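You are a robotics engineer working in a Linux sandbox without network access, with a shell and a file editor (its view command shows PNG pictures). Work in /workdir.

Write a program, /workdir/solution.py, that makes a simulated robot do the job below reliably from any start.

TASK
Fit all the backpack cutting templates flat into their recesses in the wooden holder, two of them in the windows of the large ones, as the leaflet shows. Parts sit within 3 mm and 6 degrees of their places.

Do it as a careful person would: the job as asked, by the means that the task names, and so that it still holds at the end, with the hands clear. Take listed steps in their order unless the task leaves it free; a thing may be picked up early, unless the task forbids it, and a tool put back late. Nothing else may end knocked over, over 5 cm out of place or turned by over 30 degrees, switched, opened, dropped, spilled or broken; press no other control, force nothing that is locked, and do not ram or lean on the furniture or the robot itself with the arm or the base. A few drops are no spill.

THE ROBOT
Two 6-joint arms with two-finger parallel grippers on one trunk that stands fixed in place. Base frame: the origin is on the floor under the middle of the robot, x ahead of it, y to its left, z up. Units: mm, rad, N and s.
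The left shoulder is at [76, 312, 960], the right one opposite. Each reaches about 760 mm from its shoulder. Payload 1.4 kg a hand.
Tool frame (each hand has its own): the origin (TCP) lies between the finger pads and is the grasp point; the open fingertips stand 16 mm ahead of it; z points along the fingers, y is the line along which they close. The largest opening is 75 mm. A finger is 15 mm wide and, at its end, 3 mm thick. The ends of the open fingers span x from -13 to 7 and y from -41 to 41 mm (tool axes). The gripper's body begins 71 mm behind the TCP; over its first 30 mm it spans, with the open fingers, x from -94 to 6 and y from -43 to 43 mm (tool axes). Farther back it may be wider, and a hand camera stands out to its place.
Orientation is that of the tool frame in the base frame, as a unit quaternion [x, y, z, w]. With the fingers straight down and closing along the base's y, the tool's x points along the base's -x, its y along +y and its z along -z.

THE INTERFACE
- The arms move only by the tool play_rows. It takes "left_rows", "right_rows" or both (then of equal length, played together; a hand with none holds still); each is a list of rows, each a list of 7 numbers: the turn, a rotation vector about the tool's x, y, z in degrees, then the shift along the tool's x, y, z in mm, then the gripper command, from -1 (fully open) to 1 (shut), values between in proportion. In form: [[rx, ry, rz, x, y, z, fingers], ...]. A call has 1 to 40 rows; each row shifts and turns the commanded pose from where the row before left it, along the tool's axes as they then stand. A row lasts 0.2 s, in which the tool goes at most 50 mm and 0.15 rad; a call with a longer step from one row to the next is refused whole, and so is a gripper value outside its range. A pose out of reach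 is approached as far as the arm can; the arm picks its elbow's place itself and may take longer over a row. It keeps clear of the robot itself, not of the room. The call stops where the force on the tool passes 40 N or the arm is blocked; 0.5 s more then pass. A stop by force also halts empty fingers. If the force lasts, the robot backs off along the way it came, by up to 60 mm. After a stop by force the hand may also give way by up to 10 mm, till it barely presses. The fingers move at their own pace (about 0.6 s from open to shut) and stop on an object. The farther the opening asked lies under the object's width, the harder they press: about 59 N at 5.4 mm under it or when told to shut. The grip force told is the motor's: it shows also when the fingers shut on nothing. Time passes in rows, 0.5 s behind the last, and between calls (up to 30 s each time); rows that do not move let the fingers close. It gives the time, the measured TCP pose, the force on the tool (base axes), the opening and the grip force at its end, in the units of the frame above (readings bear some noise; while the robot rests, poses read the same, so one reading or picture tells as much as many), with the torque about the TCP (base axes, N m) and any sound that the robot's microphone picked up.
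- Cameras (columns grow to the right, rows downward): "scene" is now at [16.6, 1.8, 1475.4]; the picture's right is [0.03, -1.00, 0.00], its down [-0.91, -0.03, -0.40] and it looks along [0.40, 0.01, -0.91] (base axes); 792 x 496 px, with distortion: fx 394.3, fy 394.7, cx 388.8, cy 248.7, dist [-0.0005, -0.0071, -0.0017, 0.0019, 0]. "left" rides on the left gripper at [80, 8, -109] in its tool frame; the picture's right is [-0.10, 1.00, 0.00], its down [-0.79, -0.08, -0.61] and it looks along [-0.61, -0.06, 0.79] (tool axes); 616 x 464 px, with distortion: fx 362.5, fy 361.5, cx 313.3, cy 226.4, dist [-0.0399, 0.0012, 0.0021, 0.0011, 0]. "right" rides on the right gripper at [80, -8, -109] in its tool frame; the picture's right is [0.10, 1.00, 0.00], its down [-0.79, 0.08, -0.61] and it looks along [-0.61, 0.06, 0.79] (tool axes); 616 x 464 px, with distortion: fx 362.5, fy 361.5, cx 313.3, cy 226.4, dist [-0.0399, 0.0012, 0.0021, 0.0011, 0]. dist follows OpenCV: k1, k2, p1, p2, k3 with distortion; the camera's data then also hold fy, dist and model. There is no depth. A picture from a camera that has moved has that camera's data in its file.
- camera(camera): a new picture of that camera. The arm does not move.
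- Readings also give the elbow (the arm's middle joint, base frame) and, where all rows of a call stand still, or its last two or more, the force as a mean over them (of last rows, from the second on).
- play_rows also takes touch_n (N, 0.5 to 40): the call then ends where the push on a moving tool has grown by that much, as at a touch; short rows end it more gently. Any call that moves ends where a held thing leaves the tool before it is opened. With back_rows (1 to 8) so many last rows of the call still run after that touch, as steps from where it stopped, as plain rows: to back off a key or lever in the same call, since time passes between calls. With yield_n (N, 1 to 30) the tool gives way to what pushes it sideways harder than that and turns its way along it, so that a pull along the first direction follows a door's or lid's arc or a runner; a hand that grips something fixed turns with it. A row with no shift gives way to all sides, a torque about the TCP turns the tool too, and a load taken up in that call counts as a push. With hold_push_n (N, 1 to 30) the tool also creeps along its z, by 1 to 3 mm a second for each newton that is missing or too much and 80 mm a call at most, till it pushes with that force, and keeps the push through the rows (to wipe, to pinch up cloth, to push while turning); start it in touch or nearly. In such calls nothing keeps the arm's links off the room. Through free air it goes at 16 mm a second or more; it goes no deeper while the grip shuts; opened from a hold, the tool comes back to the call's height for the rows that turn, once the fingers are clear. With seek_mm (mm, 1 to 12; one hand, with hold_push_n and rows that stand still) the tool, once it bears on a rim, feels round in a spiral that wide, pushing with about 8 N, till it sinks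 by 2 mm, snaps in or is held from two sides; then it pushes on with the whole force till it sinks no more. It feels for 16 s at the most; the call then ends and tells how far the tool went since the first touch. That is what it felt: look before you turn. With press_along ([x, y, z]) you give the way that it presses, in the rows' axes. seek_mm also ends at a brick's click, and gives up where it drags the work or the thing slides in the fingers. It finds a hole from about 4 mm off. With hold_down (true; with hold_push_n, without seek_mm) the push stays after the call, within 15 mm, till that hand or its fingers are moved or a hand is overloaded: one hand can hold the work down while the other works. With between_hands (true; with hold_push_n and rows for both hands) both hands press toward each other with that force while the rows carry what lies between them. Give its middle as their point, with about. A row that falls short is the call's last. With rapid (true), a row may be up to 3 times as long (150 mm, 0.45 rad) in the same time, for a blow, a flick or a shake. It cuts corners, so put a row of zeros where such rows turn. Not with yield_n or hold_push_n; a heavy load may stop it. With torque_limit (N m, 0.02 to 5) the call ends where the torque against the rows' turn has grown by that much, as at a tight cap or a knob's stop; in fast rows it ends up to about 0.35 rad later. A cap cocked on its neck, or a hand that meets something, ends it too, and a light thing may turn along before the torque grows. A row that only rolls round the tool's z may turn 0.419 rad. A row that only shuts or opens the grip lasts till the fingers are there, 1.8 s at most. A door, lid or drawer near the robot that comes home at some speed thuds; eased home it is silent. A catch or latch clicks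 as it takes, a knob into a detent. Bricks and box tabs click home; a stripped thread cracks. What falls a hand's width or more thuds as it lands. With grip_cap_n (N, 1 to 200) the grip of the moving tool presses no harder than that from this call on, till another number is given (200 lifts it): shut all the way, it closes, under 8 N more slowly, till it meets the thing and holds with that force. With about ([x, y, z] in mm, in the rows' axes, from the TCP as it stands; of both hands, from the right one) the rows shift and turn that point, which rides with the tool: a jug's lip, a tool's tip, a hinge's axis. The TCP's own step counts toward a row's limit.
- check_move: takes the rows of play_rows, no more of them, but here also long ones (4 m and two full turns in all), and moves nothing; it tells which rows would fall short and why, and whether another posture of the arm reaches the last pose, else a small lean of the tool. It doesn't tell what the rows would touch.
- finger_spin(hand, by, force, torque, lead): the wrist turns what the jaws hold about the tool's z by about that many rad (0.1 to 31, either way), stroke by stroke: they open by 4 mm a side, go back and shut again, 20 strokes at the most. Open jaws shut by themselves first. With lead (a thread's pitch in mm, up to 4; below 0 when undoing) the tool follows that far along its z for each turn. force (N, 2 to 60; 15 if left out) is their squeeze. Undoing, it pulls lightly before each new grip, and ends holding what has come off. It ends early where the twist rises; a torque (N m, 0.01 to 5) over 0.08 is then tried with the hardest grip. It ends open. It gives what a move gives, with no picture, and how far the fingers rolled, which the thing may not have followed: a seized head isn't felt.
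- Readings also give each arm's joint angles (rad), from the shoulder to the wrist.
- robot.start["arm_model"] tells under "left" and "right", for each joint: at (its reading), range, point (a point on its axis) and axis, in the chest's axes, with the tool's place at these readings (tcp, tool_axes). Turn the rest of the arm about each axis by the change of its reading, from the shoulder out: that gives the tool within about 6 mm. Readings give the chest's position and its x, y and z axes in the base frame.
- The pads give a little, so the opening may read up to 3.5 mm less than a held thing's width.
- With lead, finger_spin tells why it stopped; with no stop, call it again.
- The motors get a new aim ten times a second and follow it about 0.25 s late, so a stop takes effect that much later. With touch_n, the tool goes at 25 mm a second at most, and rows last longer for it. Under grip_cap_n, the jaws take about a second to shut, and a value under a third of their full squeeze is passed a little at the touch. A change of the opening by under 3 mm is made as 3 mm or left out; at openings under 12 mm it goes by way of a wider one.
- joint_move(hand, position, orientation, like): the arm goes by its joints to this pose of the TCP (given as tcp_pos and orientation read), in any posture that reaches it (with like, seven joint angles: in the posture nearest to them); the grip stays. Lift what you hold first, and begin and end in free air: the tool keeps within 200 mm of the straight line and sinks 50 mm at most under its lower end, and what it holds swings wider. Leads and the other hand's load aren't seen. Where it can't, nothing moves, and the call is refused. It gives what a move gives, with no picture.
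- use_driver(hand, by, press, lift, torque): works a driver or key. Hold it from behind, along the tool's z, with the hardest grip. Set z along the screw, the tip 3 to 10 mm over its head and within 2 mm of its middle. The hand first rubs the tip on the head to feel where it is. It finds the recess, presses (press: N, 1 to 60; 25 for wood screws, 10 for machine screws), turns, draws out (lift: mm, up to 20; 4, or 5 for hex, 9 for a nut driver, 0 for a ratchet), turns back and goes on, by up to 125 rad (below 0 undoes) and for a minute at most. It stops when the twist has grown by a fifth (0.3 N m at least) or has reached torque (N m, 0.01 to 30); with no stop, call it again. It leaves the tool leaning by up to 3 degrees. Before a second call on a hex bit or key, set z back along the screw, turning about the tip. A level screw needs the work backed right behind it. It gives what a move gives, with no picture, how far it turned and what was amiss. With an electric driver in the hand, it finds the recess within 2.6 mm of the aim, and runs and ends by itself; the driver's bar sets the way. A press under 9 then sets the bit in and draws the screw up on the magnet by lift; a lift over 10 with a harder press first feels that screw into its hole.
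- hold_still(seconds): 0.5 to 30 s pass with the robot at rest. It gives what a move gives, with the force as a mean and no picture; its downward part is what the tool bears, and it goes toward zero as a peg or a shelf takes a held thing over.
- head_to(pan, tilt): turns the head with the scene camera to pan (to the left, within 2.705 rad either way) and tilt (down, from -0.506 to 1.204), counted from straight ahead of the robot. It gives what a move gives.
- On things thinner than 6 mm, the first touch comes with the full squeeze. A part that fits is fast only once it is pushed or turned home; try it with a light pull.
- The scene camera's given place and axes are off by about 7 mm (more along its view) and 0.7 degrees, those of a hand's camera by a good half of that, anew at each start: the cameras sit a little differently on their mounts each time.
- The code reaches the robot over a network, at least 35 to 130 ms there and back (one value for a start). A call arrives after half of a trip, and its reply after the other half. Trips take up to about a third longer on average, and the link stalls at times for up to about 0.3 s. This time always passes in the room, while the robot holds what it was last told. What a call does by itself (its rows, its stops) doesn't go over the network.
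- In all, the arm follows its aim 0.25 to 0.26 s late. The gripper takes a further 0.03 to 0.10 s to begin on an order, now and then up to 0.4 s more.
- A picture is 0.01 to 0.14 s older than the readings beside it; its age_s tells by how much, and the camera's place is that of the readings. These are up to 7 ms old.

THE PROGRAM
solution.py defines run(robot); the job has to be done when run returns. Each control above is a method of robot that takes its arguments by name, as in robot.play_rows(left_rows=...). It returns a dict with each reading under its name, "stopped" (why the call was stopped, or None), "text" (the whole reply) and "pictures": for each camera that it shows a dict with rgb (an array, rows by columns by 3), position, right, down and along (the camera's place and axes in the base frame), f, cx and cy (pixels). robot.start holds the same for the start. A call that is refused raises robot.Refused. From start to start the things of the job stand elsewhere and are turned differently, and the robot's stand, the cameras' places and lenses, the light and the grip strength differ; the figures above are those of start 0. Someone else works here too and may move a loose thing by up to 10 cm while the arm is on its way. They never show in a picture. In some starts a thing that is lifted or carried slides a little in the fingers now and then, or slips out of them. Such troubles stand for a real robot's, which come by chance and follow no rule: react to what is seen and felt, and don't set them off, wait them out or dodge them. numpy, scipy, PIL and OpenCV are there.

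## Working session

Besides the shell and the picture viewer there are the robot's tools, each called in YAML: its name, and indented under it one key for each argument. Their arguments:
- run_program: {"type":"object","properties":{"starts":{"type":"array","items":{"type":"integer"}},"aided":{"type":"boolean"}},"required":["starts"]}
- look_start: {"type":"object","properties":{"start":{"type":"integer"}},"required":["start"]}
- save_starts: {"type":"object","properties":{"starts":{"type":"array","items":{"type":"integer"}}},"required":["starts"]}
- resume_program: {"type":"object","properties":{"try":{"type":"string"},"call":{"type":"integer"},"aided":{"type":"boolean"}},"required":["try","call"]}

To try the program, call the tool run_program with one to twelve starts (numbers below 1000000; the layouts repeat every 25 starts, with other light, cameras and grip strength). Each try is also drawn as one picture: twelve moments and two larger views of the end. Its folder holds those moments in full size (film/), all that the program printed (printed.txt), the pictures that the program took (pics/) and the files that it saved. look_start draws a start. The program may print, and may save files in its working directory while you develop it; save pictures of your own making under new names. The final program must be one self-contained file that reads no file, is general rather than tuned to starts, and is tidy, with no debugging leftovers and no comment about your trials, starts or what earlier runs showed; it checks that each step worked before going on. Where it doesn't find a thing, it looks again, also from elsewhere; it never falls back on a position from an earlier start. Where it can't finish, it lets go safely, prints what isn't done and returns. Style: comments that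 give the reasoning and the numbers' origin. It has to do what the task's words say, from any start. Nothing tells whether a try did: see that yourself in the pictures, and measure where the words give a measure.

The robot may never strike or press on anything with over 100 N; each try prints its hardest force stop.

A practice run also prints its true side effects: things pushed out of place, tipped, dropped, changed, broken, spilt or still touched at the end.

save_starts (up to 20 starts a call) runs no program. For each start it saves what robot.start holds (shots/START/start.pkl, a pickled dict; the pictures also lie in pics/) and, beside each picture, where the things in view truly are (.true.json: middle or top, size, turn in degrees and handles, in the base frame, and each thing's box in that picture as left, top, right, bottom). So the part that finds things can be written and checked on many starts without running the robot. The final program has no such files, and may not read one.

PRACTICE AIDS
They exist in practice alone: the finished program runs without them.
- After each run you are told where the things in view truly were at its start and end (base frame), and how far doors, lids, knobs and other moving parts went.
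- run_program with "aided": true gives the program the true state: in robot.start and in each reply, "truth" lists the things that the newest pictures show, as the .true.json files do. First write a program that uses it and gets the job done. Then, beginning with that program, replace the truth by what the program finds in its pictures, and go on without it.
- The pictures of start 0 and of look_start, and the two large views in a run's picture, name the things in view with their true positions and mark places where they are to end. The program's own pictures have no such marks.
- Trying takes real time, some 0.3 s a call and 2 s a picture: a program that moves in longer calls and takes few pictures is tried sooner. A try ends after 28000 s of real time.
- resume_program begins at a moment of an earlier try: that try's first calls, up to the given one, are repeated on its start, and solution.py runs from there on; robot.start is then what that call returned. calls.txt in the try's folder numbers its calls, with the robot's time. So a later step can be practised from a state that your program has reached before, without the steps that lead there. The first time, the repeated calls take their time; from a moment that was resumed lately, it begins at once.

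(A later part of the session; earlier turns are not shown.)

View /workdir/v/m0.png

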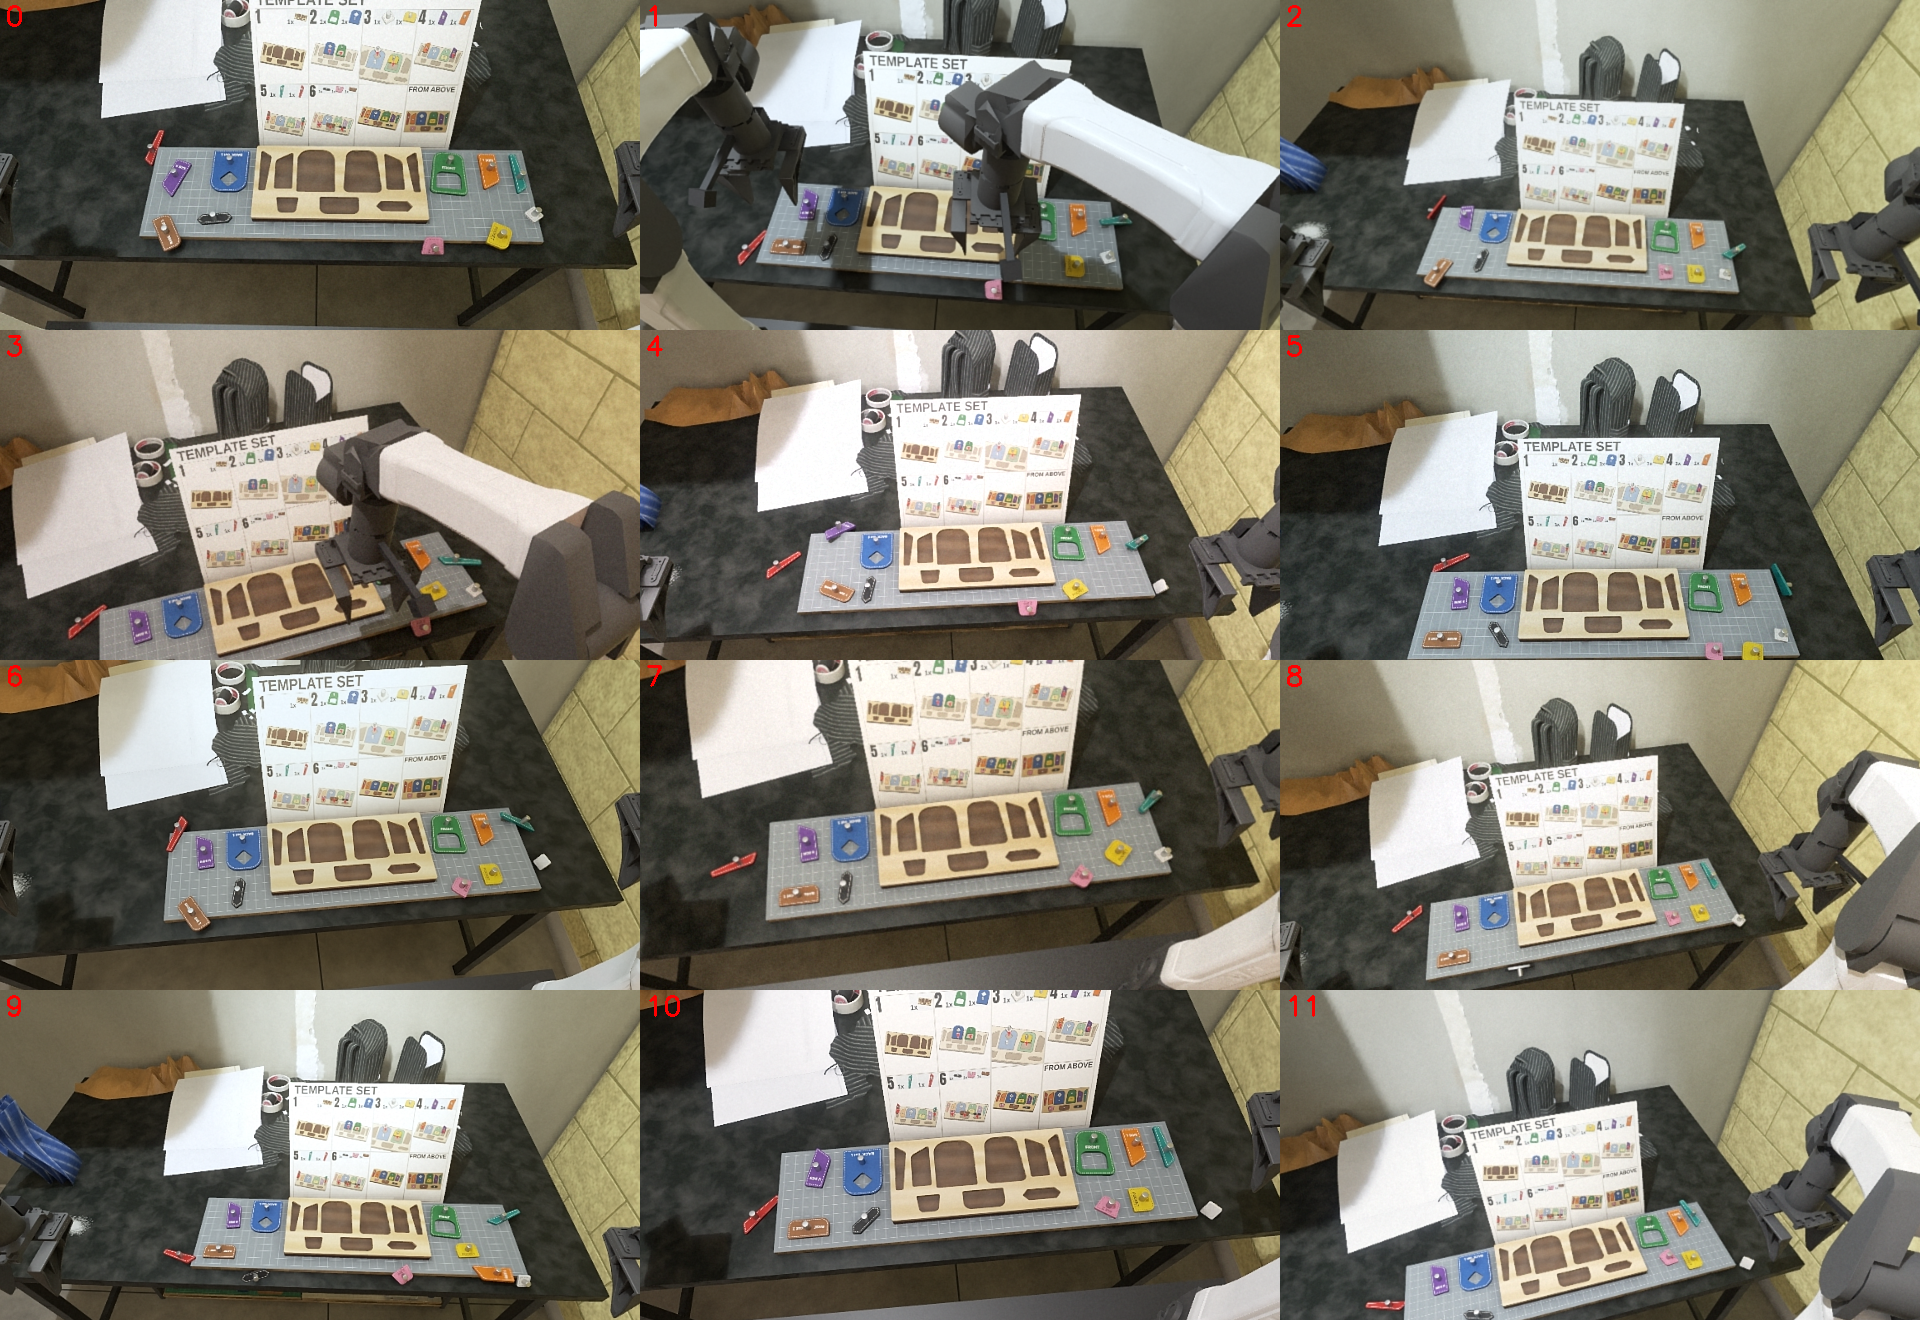

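View /workdir/v/m1.png

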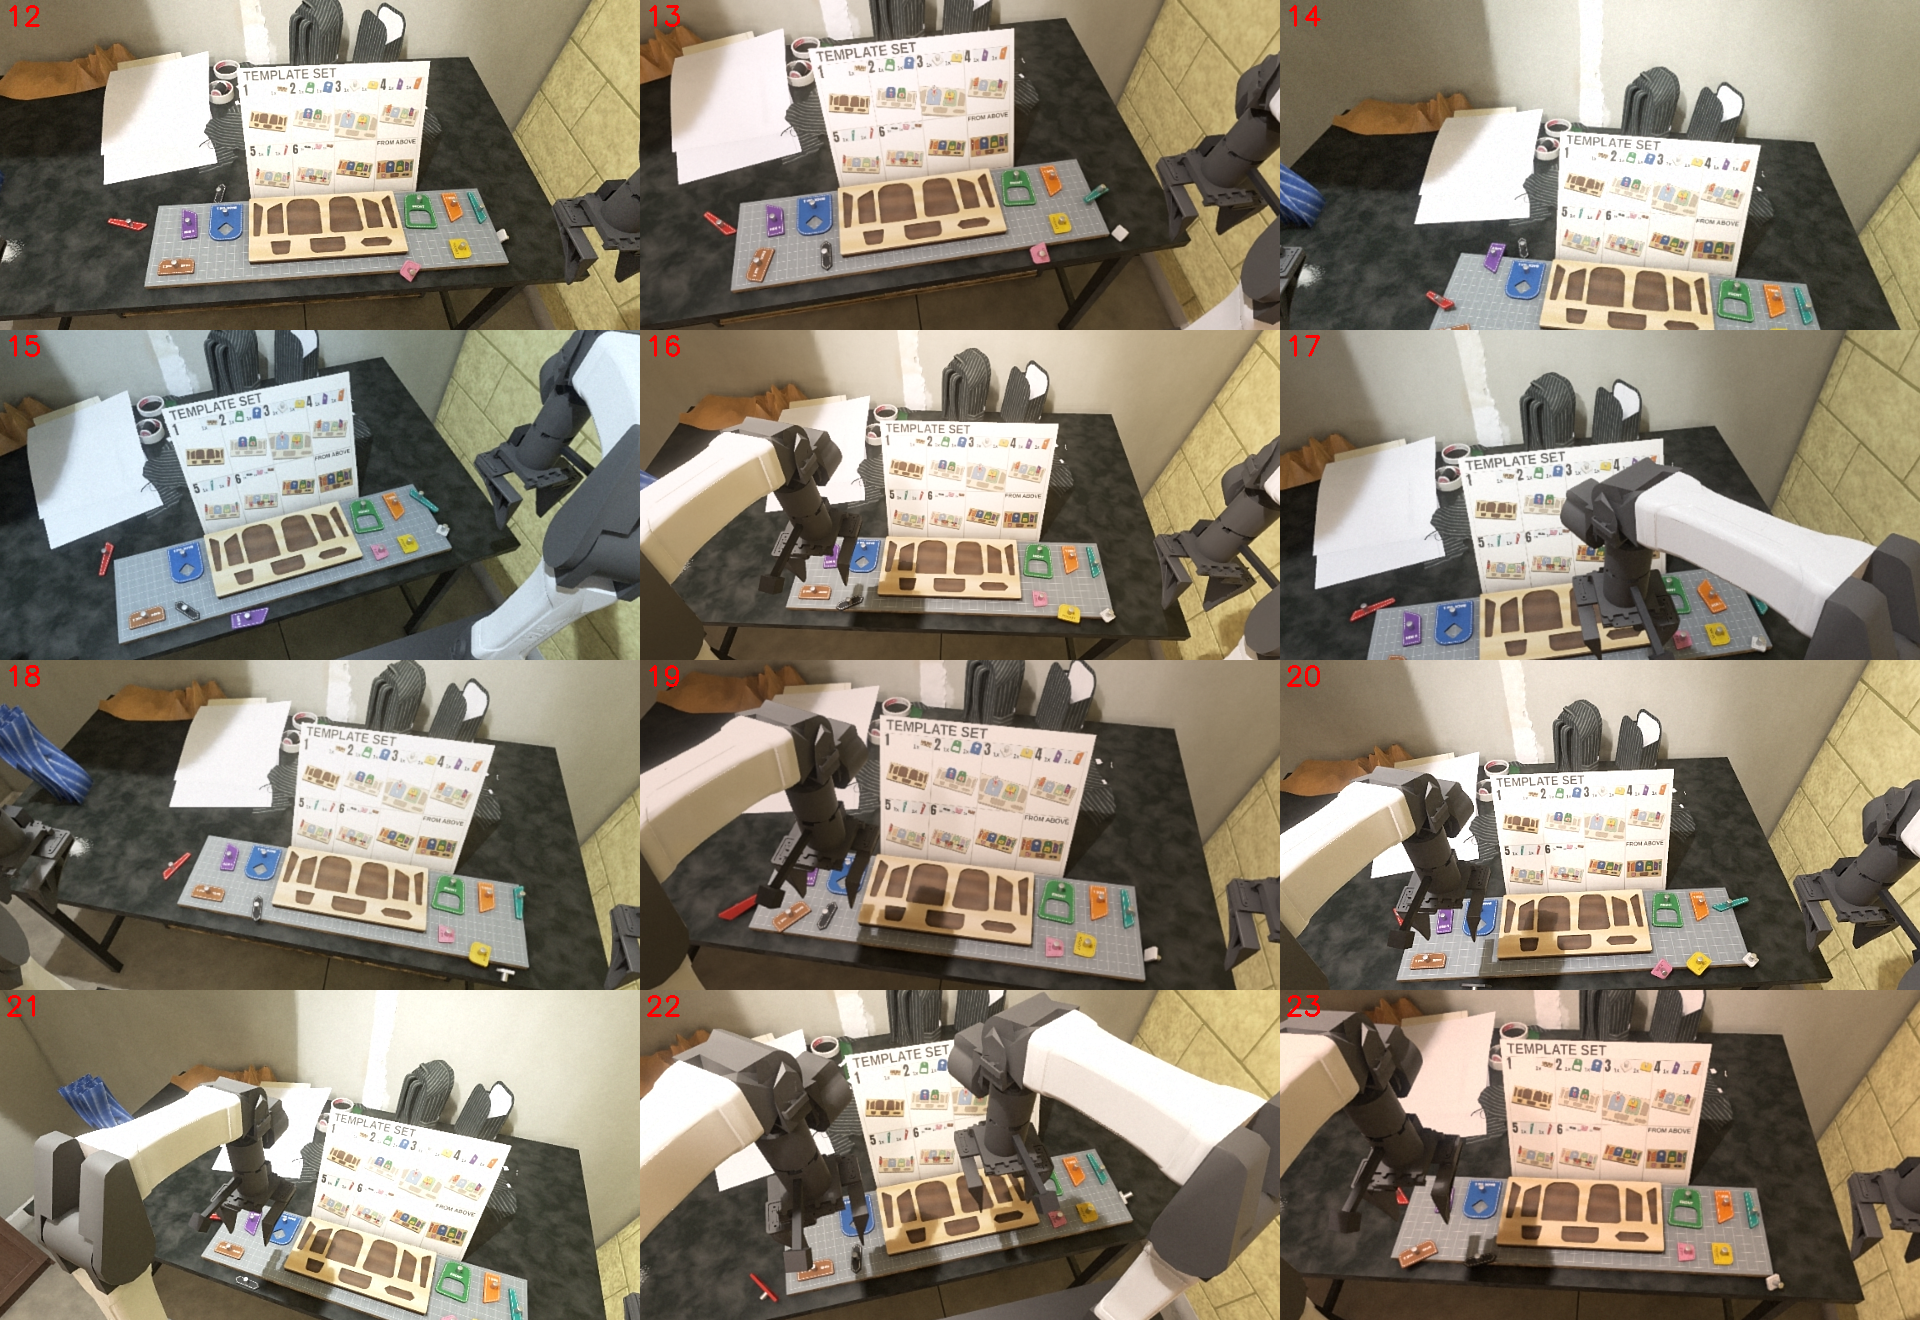

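```bash
cd /workdir; sed -n '200,400p' all_truth.txt; python3 -c "
import json,pickle
print()
for s in range(25):
    th={}
    for c in ['scene','left','right']:
        for t in json.load(open(f'shots/{s}/pics/000_{c}.true.json'))['things']: th[t['name']]=t
    b=th.get('back panel template')
    print(s, len([n for n in th if n.endswith('template')]), [(n[:-9],t['tilt']) for n,t in th.items() if n.endswith('template') and t['tilt']>0])
"
```

```text
== 16 [319.5, 232.4, 986.9] [284.1, -425.7, 984.7] [0.03, 1.04]
   back panel t 514 242 780 | 90 0  
   front panel  514 -222 780 | -96 0  
   left gusset  519 -308 780 | 90 0  
   right gusset 517 328 780 | -85 0  
   left strap t 550 422 776 | 167 19  
   right strap  515 -368 780 | 90 0  
   bag floor te 400 345 780 | 90 0  
   side pocket  400 -215 780 | 0 0  
   handle templ 374 253 780 | 117 0  
   front pocket 364 -281 780 | -104 0  
   lash patch t 361 -372 780 | -13 0  
   template hol 482 10 777 | -90 0  [352.0, 176.0, 18.0]
   grey project 468 10 759 | -90 0  [800.0, 220.0, 18.0]
== 17 [249.6, 479.1, 984.8] [315.9, -109.5, 987.1] [-0.147, 0.874]
   back panel t 564 192 780 | 90 0  
   front panel  564 -272 780 | -96 0  
   left gusset  547 -356 780 | -78 0  
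   right gusset 567 278 780 | -85 0  
   left strap t 645 378 762 | 24 0  
   right strap  542 -467 762 | 91 0  
   bag floor te 463 305 780 | -13 0  
   side pocket  450 -265 780 | 0 0  
   handle templ 444 226 780 | 54 0  
   front pocket 450 -340 780 | 180 0  
   lash patch t 415 -412 780 | 18 0  
   template hol 532 -40 777 | -90 0  [352.0, 176.0, 18.0]
   grey project 518 -40 759 | -90 0  [800.0, 220.0, 18.0]
   leaflet      731 -75 883 | -90 0  [420.0, 193.0, 265.0]
== 18 [232.4, 494.8, 1024.4] [287.8, -424.6, 985.9] [0.194, 1.018]
   back panel t 564 242 780 | 90 0  
   front panel  564 -222 780 | -96 0  
   left gusset  569 -308 780 | 90 0  
   right gusset 567 328 780 | -85 0  
   left strap t 524 465 762 | 70 0  
   right strap  573 -380 780 | -98 0  
   bag floor te 450 345 780 | 90 0  
   side pocket  450 -215 780 | 0 0  
   handle templ 431 218 780 | -171 0  
   front pocket 418 -286 780 | -14 0  
   lash patch t 382 -341 760 | -73 113  
== 19 [326.4, 224.1, 986.9] [300.5, -399.3, 983.9] [0.14, 1.018]
   back panel t 514 292 780 | 90 0  
   front panel  514 -172 780 | -96 0  
   left gusset  519 -258 780 | 90 0  
   right gusset 517 378 780 | -85 0  
   left strap t 409 496 762 | -126 117  
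   right strap  515 -318 780 | 90 0  
   bag floor te 395 380 780 | 141 0  
   side pocket  400 -165 780 | 0 0  
   handle templ 406 305 780 | -10 0  
   front pocket 414 -226 780 | 170 0  
   lash patch t 416 -366 760 | -168 113  
   template hol 482 60 777 | -90 0  [352.0, 176.0, 18.0]
   grey project 468 60 759 | -90 0  [800.0, 220.0, 18.0]
   leaflet      681 25 883 | -90 0  [420.0, 193.0, 265.0]
== 20 [336.6, 210.1, 987.3] [288.0, -423.4, 984.2] [-0.058, 0.974]
   back panel t 514 242 780 | 90 0  
   front panel  514 -222 780 | -96 0  
   left gusset  519 -308 780 | 90 0  
   right gusset 517 328 780 | -85 0  
   left strap t 527 442 762 | -58 0  
   right strap  519 -388 780 | 13 0  
   bag floor te 400 345 780 | 90 0  
   side pocket  347 -186 773 | -50 49  
   handle templ 330 234 759 | -95 106  
   front pocket 364 -268 780 | -49 0  
   lash patch t 365 -388 780 | 82 0  
   template hol 482 10 777 | -90 0  [352.0, 176.0, 18.0]
   grey project 468 10 759 | -90 0  [800.0, 220.0, 18.0]
   leaflet      681 -25 883 | -90 0  [420.0, 193.0, 265.0]
== 21 [335.3, 266.4, 986.6] [300.0, -396.5, 985.1] [0.365, 0.953]
   back panel t 514 292 780 | 90 0  
   front panel  514 -172 780 | -96 0  
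   left gusset  519 -258 780 | 90 0  
   right gusset 505 380 780 | 100 0  
   left strap t 491 492 773 | -170 13  
   right strap  489 -312 780 | 96 0  
   bag floor te 400 395 780 | 90 0  
   side pocket  396 -174 780 | 126 0  
   handle templ 335 314 762 | 87 0  
   front pocket 400 -240 780 | 180 0  
   lash patch t 402 -312 780 | -60 0  
   template hol 482 60 777 | -90 0  [352.0, 176.0, 18.0]
   grey project 468 60 759 | -90 0  [800.0, 220.0, 18.0]
   leaflet      681 25 883 | -90 0  [420.0, 193.0, 265.0]
== 22 [261.2, 79.4, 1027.5] [285.5, -172.0, 1015.0] [-0.241, 1.098]
   back panel t 464 92 780 | 90 0  
   front panel  464 -372 780 | -96 0  
   left gusset  469 -458 780 | 90 0  
   right gusset 513 210 780 | -62 0  
   left strap t 332 313 756 | -82 101  
   right strap  465 -518 780 | 90 0  
   bag floor te 350 195 780 | 90 0  
   side pocket  350 -365 780 | 0 0  
   handle templ 356 105 780 | -10 0  
   front pocket 350 -440 780 | 180 0  
   lash patch t 372 -553 770 | 179 53  
   template hol 432 -140 777 | -90 0  [352.0, 176.0, 18.0]
   grey project 418 -140 759 | -90 0  [800.0, 220.0, 18.0]
   leaflet      631 -175 883 | -90 0  [420.0, 193.0, 265.0]
== 23 [315.2, 283.3, 1016.9] [300.0, -399.8, 984.7] [0.058, 1.056]
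   back panel t 514 292 780 | 90 0  
   front panel  514 -172 780 | -96 0  
   left gusset  519 -258 780 | 90 0  
   right gusset 517 378 780 | -85 0  
   left strap t 537 508 762 | 131 0  
   right strap  515 -318 780 | 90 0  
   bag floor te 369 402 780 | 122 0  
   side pocket  400 -165 780 | 0 0  
   handle templ 360 267 780 | -72 0  
   front pocket 400 -240 780 | 180 0  
   lash patch t 340 -343 767 | -26 45  
   template hol 482 60 777 | -90 0  [352.0, 176.0, 18.0]
   grey project 468 60 759 | -90 0  [800.0, 220.0, 18.0]
== 24 [326.5, 223.6, 986.6] [290.4, -423.6, 1006.0] [0.047, 1.028]
   back panel t 514 242 780 | 90 0  
   front panel  514 -222 780 | -96 0  
   left gusset  519 -308 780 | 90 0  
   right gusset 517 328 780 | -85 0  
   left strap t 525 471 762 | 145 0  
   right strap  515 -368 780 | 90 0  
   bag floor te 400 345 780 | 90 0  
   side pocket  384 -213 780 | -7 0  
   handle templ 367 244 780 | 139 0  
   front pocket 333 -279 762 | -89 0  
   lash patch t 394 -425 760 | 173 113  
   template hol 482 10 777 | -90 0  [352.0, 176.0, 18.0]
   grey project 468 10 759 | -90 0  [800.0, 220.0, 18.0]

0 11 [('side pocket', 44)]
1 11 [('right strap', 21), ('side pocket', 27)]
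2 11 [('left strap', 90), ('right strap', 21)]
3 11 [('side pocket', 37)]
4 11 [('right gusset', 23), ('right strap', 22), ('side pocket', 39), ('lash patch', 113)]
5 11 [('right strap', 101)]
6 11 [('right strap', 22), ('lash patch', 113)]
7 11 [('right strap', 21)]
8 11 [('handle', 106)]
9 11 [('left strap', 13), ('side pocket', 45), ('handle', 56), ('lash patch', 51)]
10 11 [('lash patch', 113)]
11 11 [('lash patch', 113)]
12 11 [('side pocket', 45), ('lash patch', 113)]
13 11 [('right strap', 21), ('side pocket', 28), ('lash patch', 113)]
14 11 [('left strap', 23)]
15 11 []
16 11 [('left strap', 19)]
17 11 []
18 11 [('lash patch', 113)]
19 11 [('left strap', 117), ('lash patch', 113)]
20 11 [('side pocket', 49), ('handle', 106)]
21 11 [('left strap', 13)]
22 11 [('left strap', 101), ('lash patch', 53)]
23 11 [('lash patch', 45)]
24 11 [('lash patch', 113)]
```

```bash
cd /workdir; mkdir -p dev; cat > dev/kin0.py <<'E'
import pickle,numpy as np
from scipy.spatial.transform import Rotation as Ro
np.set_printoptions(precision=2,suppress=True,linewidth=150)
for s in [0,1,22]:
  st=pickle.load(open(f'shots/{s}/start.pkl','rb'))
  for h in ['left','right']:
    m=st['arm_model'][h]
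    P=np.array(m['point']);A=np.array(m['axis']);tcp=np.array(m['tcp']);R=np.array(m['tool_axes']).T
    q0=np.array(m['at']); tgt=np.array([0,0,0,np.pi/2,np.pi/2,np.pi/2,0])
    for j in range(7):
        if j==2: continue
        r=Ro.from_rotvec(A[j]/np.linalg.norm(A[j])*(tgt[j]-q0[j])).as_matrix()
        c=P[j].copy()
        P[j+1:]=(P[j+1:]-c)@r.T+c;A[j+1:]=A[j+1:]@r.T;tcp=r@(tcp-c)+c;R=r@R
    print(s,h);print(np.hstack([P,A]));print(tcp,R.T.ravel())
E
python3 dev/kin0.py
cat > solution.py <<'E'
import numpy as np, pickle, time
from scipy.spatial.transform import Rotation as Ro
def Rtool(yaw,tilt=0):
    R0=np.array([[-1,0,0],[0,1,0],[0,0,-1.]])
    return Ro.from_euler('z',yaw,degrees=True).as_matrix()@Ro.from_euler('y',-tilt,degrees=True).as_matrix()@R0
def run(robot):
    log=[]
    def show(tag,r):
        print('##',tag,round(time.time()%1000,1),list(r.get('pictures',{}).keys()));print(r['text'])
        log.append((tag,r))
    def jm(h,p,yaw,tilt=0):
        try:
            r=robot.joint_move(hand=h,position=list(map(float,p)),orientation=Ro.from_matrix(Rtool(yaw,tilt)).as_quat().tolist())
            show(f'jm {h} {p} {yaw} {tilt}',r)
        except robot.Refused as e:
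            print('refused',p,yaw,tilt,e); return
        r=robot.camera(camera=h); log.append(('cam',r))
    print([k for k in robot.start.keys()])
    r=robot.play_rows(right_rows=[[0,0,0,0,0,0,-1]]*2); show('zero',r)
    r=robot.play_rows(right_rows=[[0,0,0,0,0,0,-1]]*2); show('zero',r)
    r=robot.play_rows(right_rows=[[0,0,8,-40,0,0,-1]]); show('turn+shift',r)
    r=robot.play_rows(right_rows=[[0,0,0,0,0,0,-1]]*2); show('zero',r)
    jm('right',[450,-300,900],0,-20)
    jm('right',[500,-300,860],0,-10)
    jm('right',[500,-380,830],0,0)
    jm('right',[400,-380,830],0,0)
    jm('right',[400,-250,830],0,0)
    jm('right',[450,-150,860],0,-15)
    jm('right',[430,-60,900],0,-20)
    jm('right',[480,-120,900],0,30)
    jm('right',[500,-100,920],20,40)
    jm('right',[350,-350,950],0,0)
    jm('left',[400,300,900],0,-15)
    jm('left',[400,250,830],0,0)
    jm('left',[500,250,830],0,0)
    jm('left',[540,340,830],0,0)
    jm('left',[450,60,880],0,-10)
    jm('left',[520,50,900],-10,35)
    jm('left',[350,350,950],0,0)
    pickle.dump(log,open('log.pkl','wb'))
E
```

```text
0 left
[[ 60.   300.   -40.9    0.     0.    -1.  ]
 [ 80.   299.96   0.    -0.     1.     0.  ]
 [ 80.   299.96   0.     0.     0.     0.  ]
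 [ 79.98 300.   264.04  -0.     1.    -0.  ]
 [324.98 299.97 323.97  -0.     1.    -0.  ]
 [364.52 300.   250.01   1.     0.    -0.  ]
 [325.01 300.04 214.66  -0.     0.     1.  ]]
[281.04 299.98  83.64] [-1. -0. -0. -0.  1. -0.  0. -0. -1.]
0 right
[[  60.   -300.    -40.9     0.      0.      1.  ]
 [  79.97 -299.99    0.      0.      1.      0.  ]
 [  79.97 -299.99    0.      0.      0.      0.  ]
 [  79.98 -300.    263.97    0.      1.     -0.  ]
 [ 324.98 -300.05  323.99    0.      1.     -0.  ]
 [ 364.51 -300.03  249.97   -1.      0.     -0.  ]
 [ 324.98 -300.04  214.68    0.      0.     -1.  ]]
[ 280.99 -300.06   83.7 ] [-1. -0. -0. -0.  1. -0.  0.  0. -1.]
1 left
[[ 60.   300.   -40.9    0.     0.    -1.  ]
 [ 80.01 299.97   0.     0.     1.     0.  ]
 [ 80.01 299.97   0.     0.     0.     0.  ]
 [ 80.02 299.95 263.98   0.     1.     0.  ]
 [324.94 299.98 324.01   0.     1.     0.  ]
 [364.49 300.01 249.95   1.    -0.     0.  ]
 [324.95 299.99 214.71  -0.    -0.     1.  ]]
[280.95 299.97  83.67] [-1.  0.  0. -0.  1.  0.  0.  0. -1.]
1 right
[[  60.   -300.    -40.9     0.      0.      1.  ]
 [  80.01 -299.98    0.      0.      1.      0.  ]
 [  80.01 -299.98    0.      0.      0.      0.  ]
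 [  79.99 -300.02  264.      0.      1.     -0.  ]
 [ 325.05 -300.    323.93    0.      1.     -0.  ]
 [ 364.49 -300.03  249.93   -1.      0.      0.  ]
 [ 325.07 -300.    214.63   -0.     -0.     -1.  ]]
[ 281.04 -300.08   83.64] [-1.  0.  0. -0.  1.  0. -0. -0. -1.]
22 left
[[ 60.   300.   -40.9    0.     0.    -1.  ]
 [ 79.97 299.97   0.     0.     1.     0.  ]
 [ 79.97 299.97   0.     0.     0.     0.  ]
 [ 79.99 299.93 263.98   0.     1.     0.  ]
 [325.06 299.98 323.94   0.     1.    -0.  ]
 [364.53 300.01 249.93   1.    -0.    -0.  ]
 [325.05 300.   214.71   0.     0.     1.  ]]
[280.98 300.05  83.64] [-1.  0.  0.  0.  1. -0. -0. -0. -1.]
22 right
[[  60.   -300.    -40.9     0.      0.      1.  ]
 [  80.   -300.01    0.     -0.      1.      0.  ]
 [  80.   -300.01    0.      0.      0.      0.  ]
 [  80.01 -299.94  264.     -0.      1.     -0.  ]
 [ 324.96 -299.93  324.02   -0.      1.     -0.  ]
 [ 364.52 -300.04  250.02   -1.     -0.     -0.  ]
 [ 325.01 -300.03  214.72    0.     -0.     -1.  ]]
[ 280.99 -299.99   83.69] [-1.  0. -0. -0.  1. -0.  0. -0. -1.]
```

run_program:
  starts: [0]
  aided: true

```text
start 0: the program ran to its end; ended at 21 s after 33 calls; force stops 0; side effects: none; picture: runs/004_start0/film.png
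truly, at the start (base frame, mm): back panel template middle [514.0, 192.0, 780.0], turned 90.0 degrees; front panel template middle [514.0, -272.0, 780.0], turned -96.0 degrees; left gusset template middle [519.0, -358.0, 780.0], turned 90.0 degrees; right gusset template middle [495.0, 307.0, 780.0], turned 70.0 degrees; left strap template middle [588.0, 375.0, 762.0], turned 83.0 degrees; right strap template middle [515.0, -418.0, 780.0], turned 90.0 degrees; bag floor template middle [366.0, 303.0, 780.0], turned 28.0 degrees; side pocket template middle [342.0, -225.0, 770.0], turned 90.0 degrees; handle template middle [398.0, 211.0, 780.0], turned 96.0 degrees; front pocket template middle [367.0, -354.0, 780.0], turned 155.0 degrees; lash patch template middle [416.0, -430.0, 780.0], turned 170.0 degrees
truly, at the end (base frame, mm): back panel template middle [514.0, 192.0, 780.0], turned 90.0 degrees; front panel template middle [514.0, -272.0, 780.0], turned -96.0 degrees; left gusset template middle [519.0, -358.0, 780.0], turned 90.0 degrees; right gusset template middle [495.0, 307.0, 780.0], turned 70.0 degrees; left strap template middle [588.0, 375.0, 762.0], turned 83.0 degrees; right strap template middle [515.0, -418.0, 780.0], turned 90.0 degrees; bag floor template middle [366.0, 303.0, 780.0], turned 28.0 degrees; side pocket template middle [342.0, -225.0, 770.0], turned 90.0 degrees; handle template middle [398.0, 211.0, 780.0], turned 96.0 degrees; front pocket template middle [367.0, -354.0, 780.0], turned 155.0 degrees; lash patch template middle [416.0, -430.0, 780.0], turned 170.0 degrees; template holder middle [482.0, -40.0, 777.0], turned -90.0 degrees; grey project board middle [468.0, -40.0, 759.0], turned -90.0 degrees; leaflet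 middle [681.0, -75.0, 883.0], turned -90.0 degrees
]
chest axes: [[1.0, 0.0, 0.0], [0.0, 1.0, 0.0], [0.0, 0.0, 1.0]]
head pan, tilt: [0.03, 1.154]
## jm left [540, 340, 830] 0 0 403.0 []
time_s: 17.4
left_tcp_pos: [540.5, 339.3, 833.8]
left_orientation: [-0.002, 1.0, 0.001, 0.005]
left_ft_force: [-1.4, 0.2, 1.0]
left_torque: [0.0, 0.0, 0.01]
left_width: 74.9
left_gripper_force: 0.0
left_joint angles: [-0.075, 1.321, 0.0, 0.291, 1.517, 1.571, -0.072]
left_elbow: [335.2, 320.2, 1025.1]
right_tcp_pos: [349.5, -349.7, 945.3]
right_orientation: [0.001, 1.0, -0.003, -0.006]
right_ft_force: [-0.2, 1.1, -0.3]
right_torque: [-0.02, 0.02, -0.03]
right_width: 74.9
right_gripper_force: 0.0
right_joint angles: [-0.145, 0.265, 0.0, 1.665, 1.223, 1.58, -0.143]
right_elbow: [148.0, -313.1, 1215.0]
chest position: [-0.1, 0.0, 959.9]
chest axes: [[1.0, 0.0, 0.0], [0.0, 1.0, 0.0], [0.0, 0.0, 1.0]]
head pan, tilt: [0.03, 1.154]
refused [450, 60, 880] 0 -10 it found no way there; nothing moved
## jm left [520, 50, 900] -10 35 406.9 []
time_s: 19.1
left_tcp_pos: [520.0, 51.3, 892.1]
left_orientation: [0.087, 0.953, -0.026, 0.289]
left_ft_force: [2.8, -1.9, 0.2]
left_torque: [0.03, 0.05, -0.04]
left_width: 74.9
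left_gripper_force: 0.0
left_joint angles: [0.532, 0.668, 0.0, 1.34, 0.572, 1.765, 0.295]
left_elbow: [218.0, 207.2, 1167.1]
right_tcp_pos: [349.5, -349.9, 945.4]
right_orientation: [0.001, 1.0, -0.003, -0.005]
right_ft_force: [-0.1, -0.6, -0.6]
right_torque: [-0.04, -0.02, -0.02]
right_width: 74.9
right_gripper_force: 0.0
right_joint angles: [-0.145, 0.265, 0.0, 1.665, 1.223, 1.58, -0.143]
right_elbow: [148.0, -313.1, 1215.0]
chest position: [-0.1, 0.0, 959.9]
chest axes: [[1.0, 0.0, 0.0], [0.0, 1.0, 0.0], [0.0, 0.0, 1.0]]
head pan, tilt: [0.03, 1.154]
## jm left [350, 350, 950] 0 0 409.9 []
time_s: 20.5
left_tcp_pos: [353.8, 349.7, 947.9]
left_orientation: [0.003, 1.0, 0.006, 0.001]
left_ft_force: [2.8, -1.5, 0.2]
left_torque: [0.01, -0.02, 0.0]
left_width: 74.9
left_gripper_force: 0.1
left_joint angles: [-0.14, 0.267, 0.0, 1.649, 1.222, 1.581, -0.143]
left_elbow: [148.9, 311.9, 1215.1]
right_tcp_pos: [349.6, -349.6, 945.5]
right_orientation: [0.001, 1.0, -0.003, -0.005]
right_ft_force: [-0.2, -0.4, -0.7]
right_torque: [-0.02, 0.02, 0.02]
right_width: 74.9
right_gripper_force: 0.0
right_joint angles: [-0.145, 0.265, 0.0, 1.663, 1.223, 1.578, -0.143]
right_elbow: [148.0, -313.1, 1215.0]
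chest position: [-0.2, 0.0, 959.9]
chest axes: [[1.0, 0.0001, 0.0], [-0.0001, 1.0, 0.0], [0.0, 0.0, 1.0]]
head pan, tilt: [0.03, 1.154]
```

```bash
cd /workdir; ls runs/004_start0 runs/004_start0/*/; cat runs/004_start0/calls.txt | cut -c1-200; grep -E "^##|refused|right_tcp|right_ori" runs/004_start0/printed.txt | head -70
```

```text
runs/004_start0:
calls.txt
film
film.png
log.pkl
pics
printed.txt
solution.py

runs/004_start0/film/:
00_0s.png
01_0s.png
02_6s.png
03_6s.png
04_6s.png
05_11s.png
06_11s.png
07_16s.png
08_16s.png
09_16s.png
10_21s.png
11_21s.png

runs/004_start0/pics/:
000_left.json
000_left.png
000_right.json
000_right.png
000_scene.json
000_scene.png
009_right.json
009_right.png
011_right.json
011_right.png
013_right.json
013_right.png
017_right.json
017_right.png
020_right.json
020_right.png
022_right.json
022_right.png
024_left.json
024_left.png
026_left.json
026_left.png
029_left.json
029_left.png
031_left.json
031_left.png
034_left.json
034_left.png
036_left.json
036_left.png
1 1.0 s play_rows
2 2.0 s play_rows
3 3.0 s play_rows
4 4.0 s play_rows
5 5.5 s joint_move
6 5.6 s camera
7 6.9 s joint_move
8 7.1 s camera
9 8.1 s joint_move
10 8.2 s camera
11 9.5 s joint_move
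12 9.7 s camera
13 10.6 s joint_move
14 10.7 s camera
15 11.9 s joint_move
16 12.1 s camera
17 13.3 s joint_move
18 13.4 s camera
19 14.5 s joint_move
20 14.7 s camera
21 15.9 s joint_move
22 16.1 s camera
23 17.4 s joint_move
24 17.5 s camera
25 19.1 s joint_move
26 19.2 s camera
27 20.5 s joint_move
28 20.6 s camera
['stopped', 'text', 'time_s', 'left_tcp_pos', 'left_orientation', 'left_ft_force', 'left_torque', 'left_width', 'left_gripper_force', 'left_joint angles', 'left_elbow', 'right_tcp_pos', 'right_orientation', 'right_ft_force', 'right_torque', 'right_width', 'right_gripper_force', 'right_joint angles', 'right_elbow', 'chest position', 'chest axes', 'head pan, tilt', 'truth', 'pictures', 'arm_model']
## zero 369.9 []
right_tcp_pos: [276.5, -449.3, 985.6]
right_orientation: [0.001, 1.0, -0.007, -0.001]
## zero 371.2 []
right_tcp_pos: [276.5, -449.3, 985.6]
right_orientation: [0.001, 1.0, -0.007, -0.001]
## turn+shift 372.4 []
right_tcp_pos: [314.4, -449.5, 986.1]
right_orientation: [0.071, 0.997, -0.008, 0.002]
## zero 373.0 []
right_tcp_pos: [315.1, -448.9, 986.0]
right_orientation: [0.071, 0.997, -0.008, 0.003]
refused [450, -300, 900] 0 -20 it found no way there; nothing moved
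refused [500, -300, 860] 0 -10 it found no way there; nothing moved
## jm right [500, -380, 830] 0 0 375.8 []
right_tcp_pos: [496.4, -381.8, 832.4]
right_orientation: [0.001, 1.0, -0.001, -0.005]
## jm right [400, -380, 830] 0 0 379.6 []
right_tcp_pos: [401.2, -379.2, 827.2]
right_orientation: [0.001, 1.0, -0.002, -0.005]
## jm right [400, -250, 830] 0 0 382.4 []
right_tcp_pos: [401.7, -251.1, 827.1]
right_orientation: [0.001, 1.0, 0.0, -0.003]
refused [450, -150, 860] 0 -15 it found no way there; nothing moved
refused [430, -60, 900] 0 -20 it found no way there; nothing moved
## jm right [480, -120, 900] 0 30 385.7 []
right_tcp_pos: [476.8, -122.0, 890.7]
right_orientation: [-0.004, 0.969, -0.004, 0.248]
## jm right [500, -100, 920] 20 40 388.3 []
right_tcp_pos: [499.8, -98.5, 916.6]
right_orientation: [-0.161, 0.928, 0.056, 0.331]
## jm right [350, -350, 950] 0 0 391.0 []
right_tcp_pos: [349.7, -348.9, 944.9]
right_orientation: [-0.001, 1.0, -0.004, -0.005]
## jm left [400, 300, 900] 0 -15 393.1 []
right_tcp_pos: [349.3, -349.8, 945.1]
right_orientation: [0.001, 1.0, -0.003, -0.006]
## jm left [400, 250, 830] 0 0 395.9 []
right_tcp_pos: [349.3, -349.7, 945.2]
right_orientation: [0.001, 1.0, -0.003, -0.006]
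## jm left [500, 250, 830] 0 0 399.2 []
right_tcp_pos: [349.4, -349.7, 945.3]
right_orientation: [0.001, 1.0, -0.003, -0.006]
## jm left [540, 340, 830] 0 0 403.0 []
right_tcp_pos: [349.5, -349.7, 945.3]
right_orientation: [0.001, 1.0, -0.003, -0.006]
refused [450, 60, 880] 0 -10 it found no way there; nothing moved
## jm left [520, 50, 900] -10 35 406.9 []
right_tcp_pos: [349.5, -349.9, 945.4]
right_orientation: [0.001, 1.0, -0.003, -0.005]
## jm left [350, 350, 950] 0 0 409.9 []
right_tcp_pos: [349.6, -349.6, 945.5]
right_orientation: [0.001, 1.0, -0.003, -0.005]
```

View /workdir/runs/004_start0/film.png

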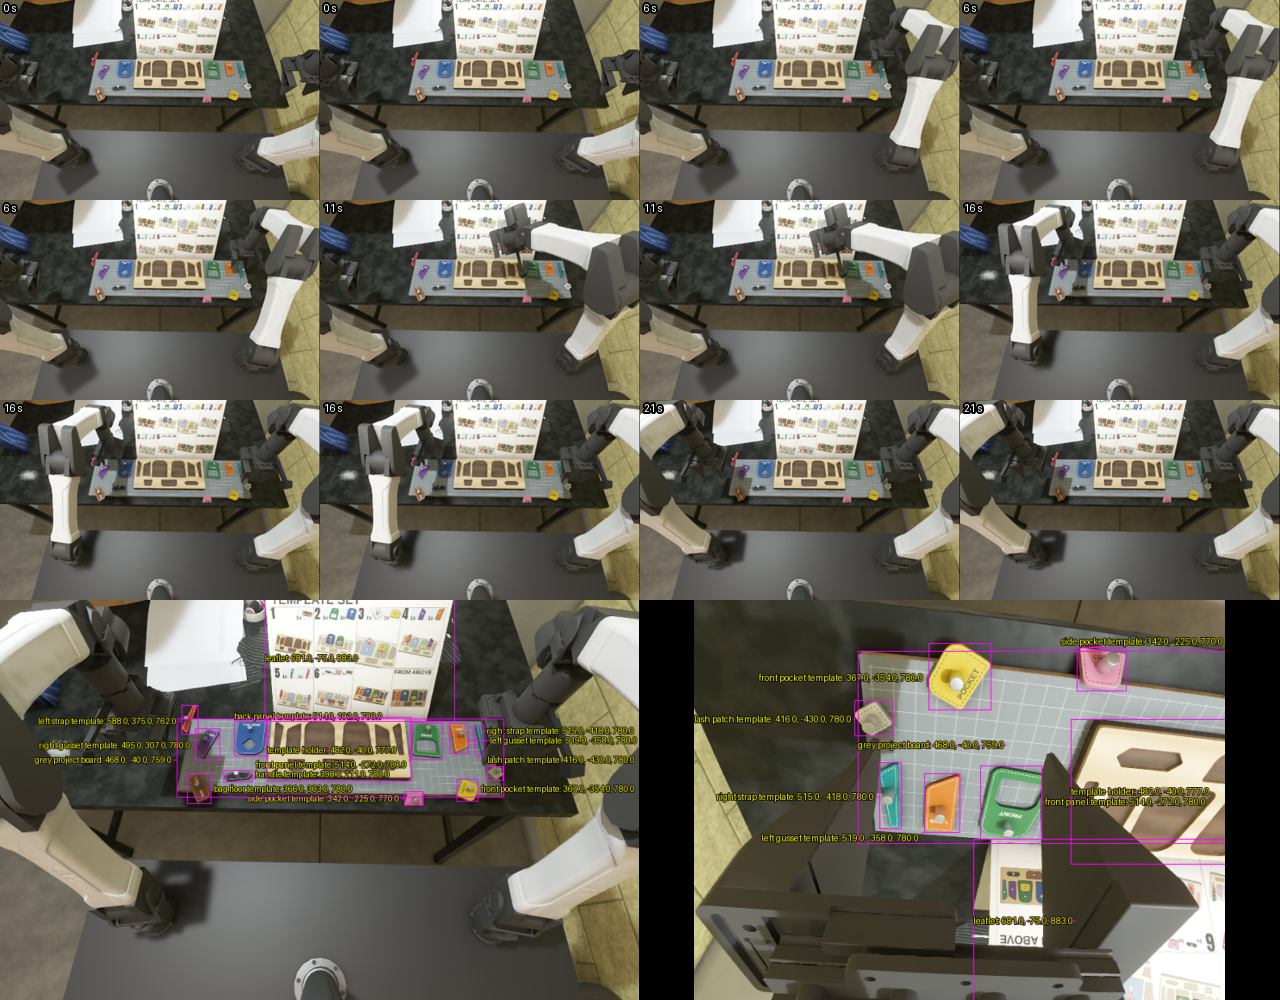

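```bash
cd /workdir; cat > dev/mont.py <<'E'
import sys,cv2,numpy as np,os
out=sys.argv[1]; cols=int(sys.argv[2]); sc=float(sys.argv[3]); fs=sys.argv[4:]
ims=[]
for f in fs:
    im=cv2.imread(f)
    if 'scene' not in f and 'film' not in f and not os.environ.get('NOROT'): im=im[::-1,::-1].copy()
    im=cv2.resize(im,None,fx=sc,fy=sc,interpolation=cv2.INTER_CUBIC if sc>1 else cv2.INTER_AREA)
    cv2.putText(im,os.path.basename(f)[:-4],(5,im.shape[0]-8),0,0.5,(0,0,255),1)
    ims.append(im)
H=max(i.shape[0] for i in ims);W=max(i.shape[1] for i in ims)
ims=[np.pad(i,((0,H-i.shape[0]),(0,W-i.shape[1]),(0,0))) for i in ims]
while len(ims)%cols: ims.append(np.zeros_like(ims[0]))
cv2.imwrite(out,np.vstack([np.hstack(ims[i:i+cols]) for i in range(0,len(ims),cols)]))
E
P=runs/004_start0/pics; python3 dev/mont.py v/a.png 3 1 $P/009_right.png $P/011_right.png $P/013_right.png $P/017_right.png $P/020_right.png $P/024_left.png $P/026_left.png $P/029_left.png $P/034_left.png
```

```text
(no output)
```

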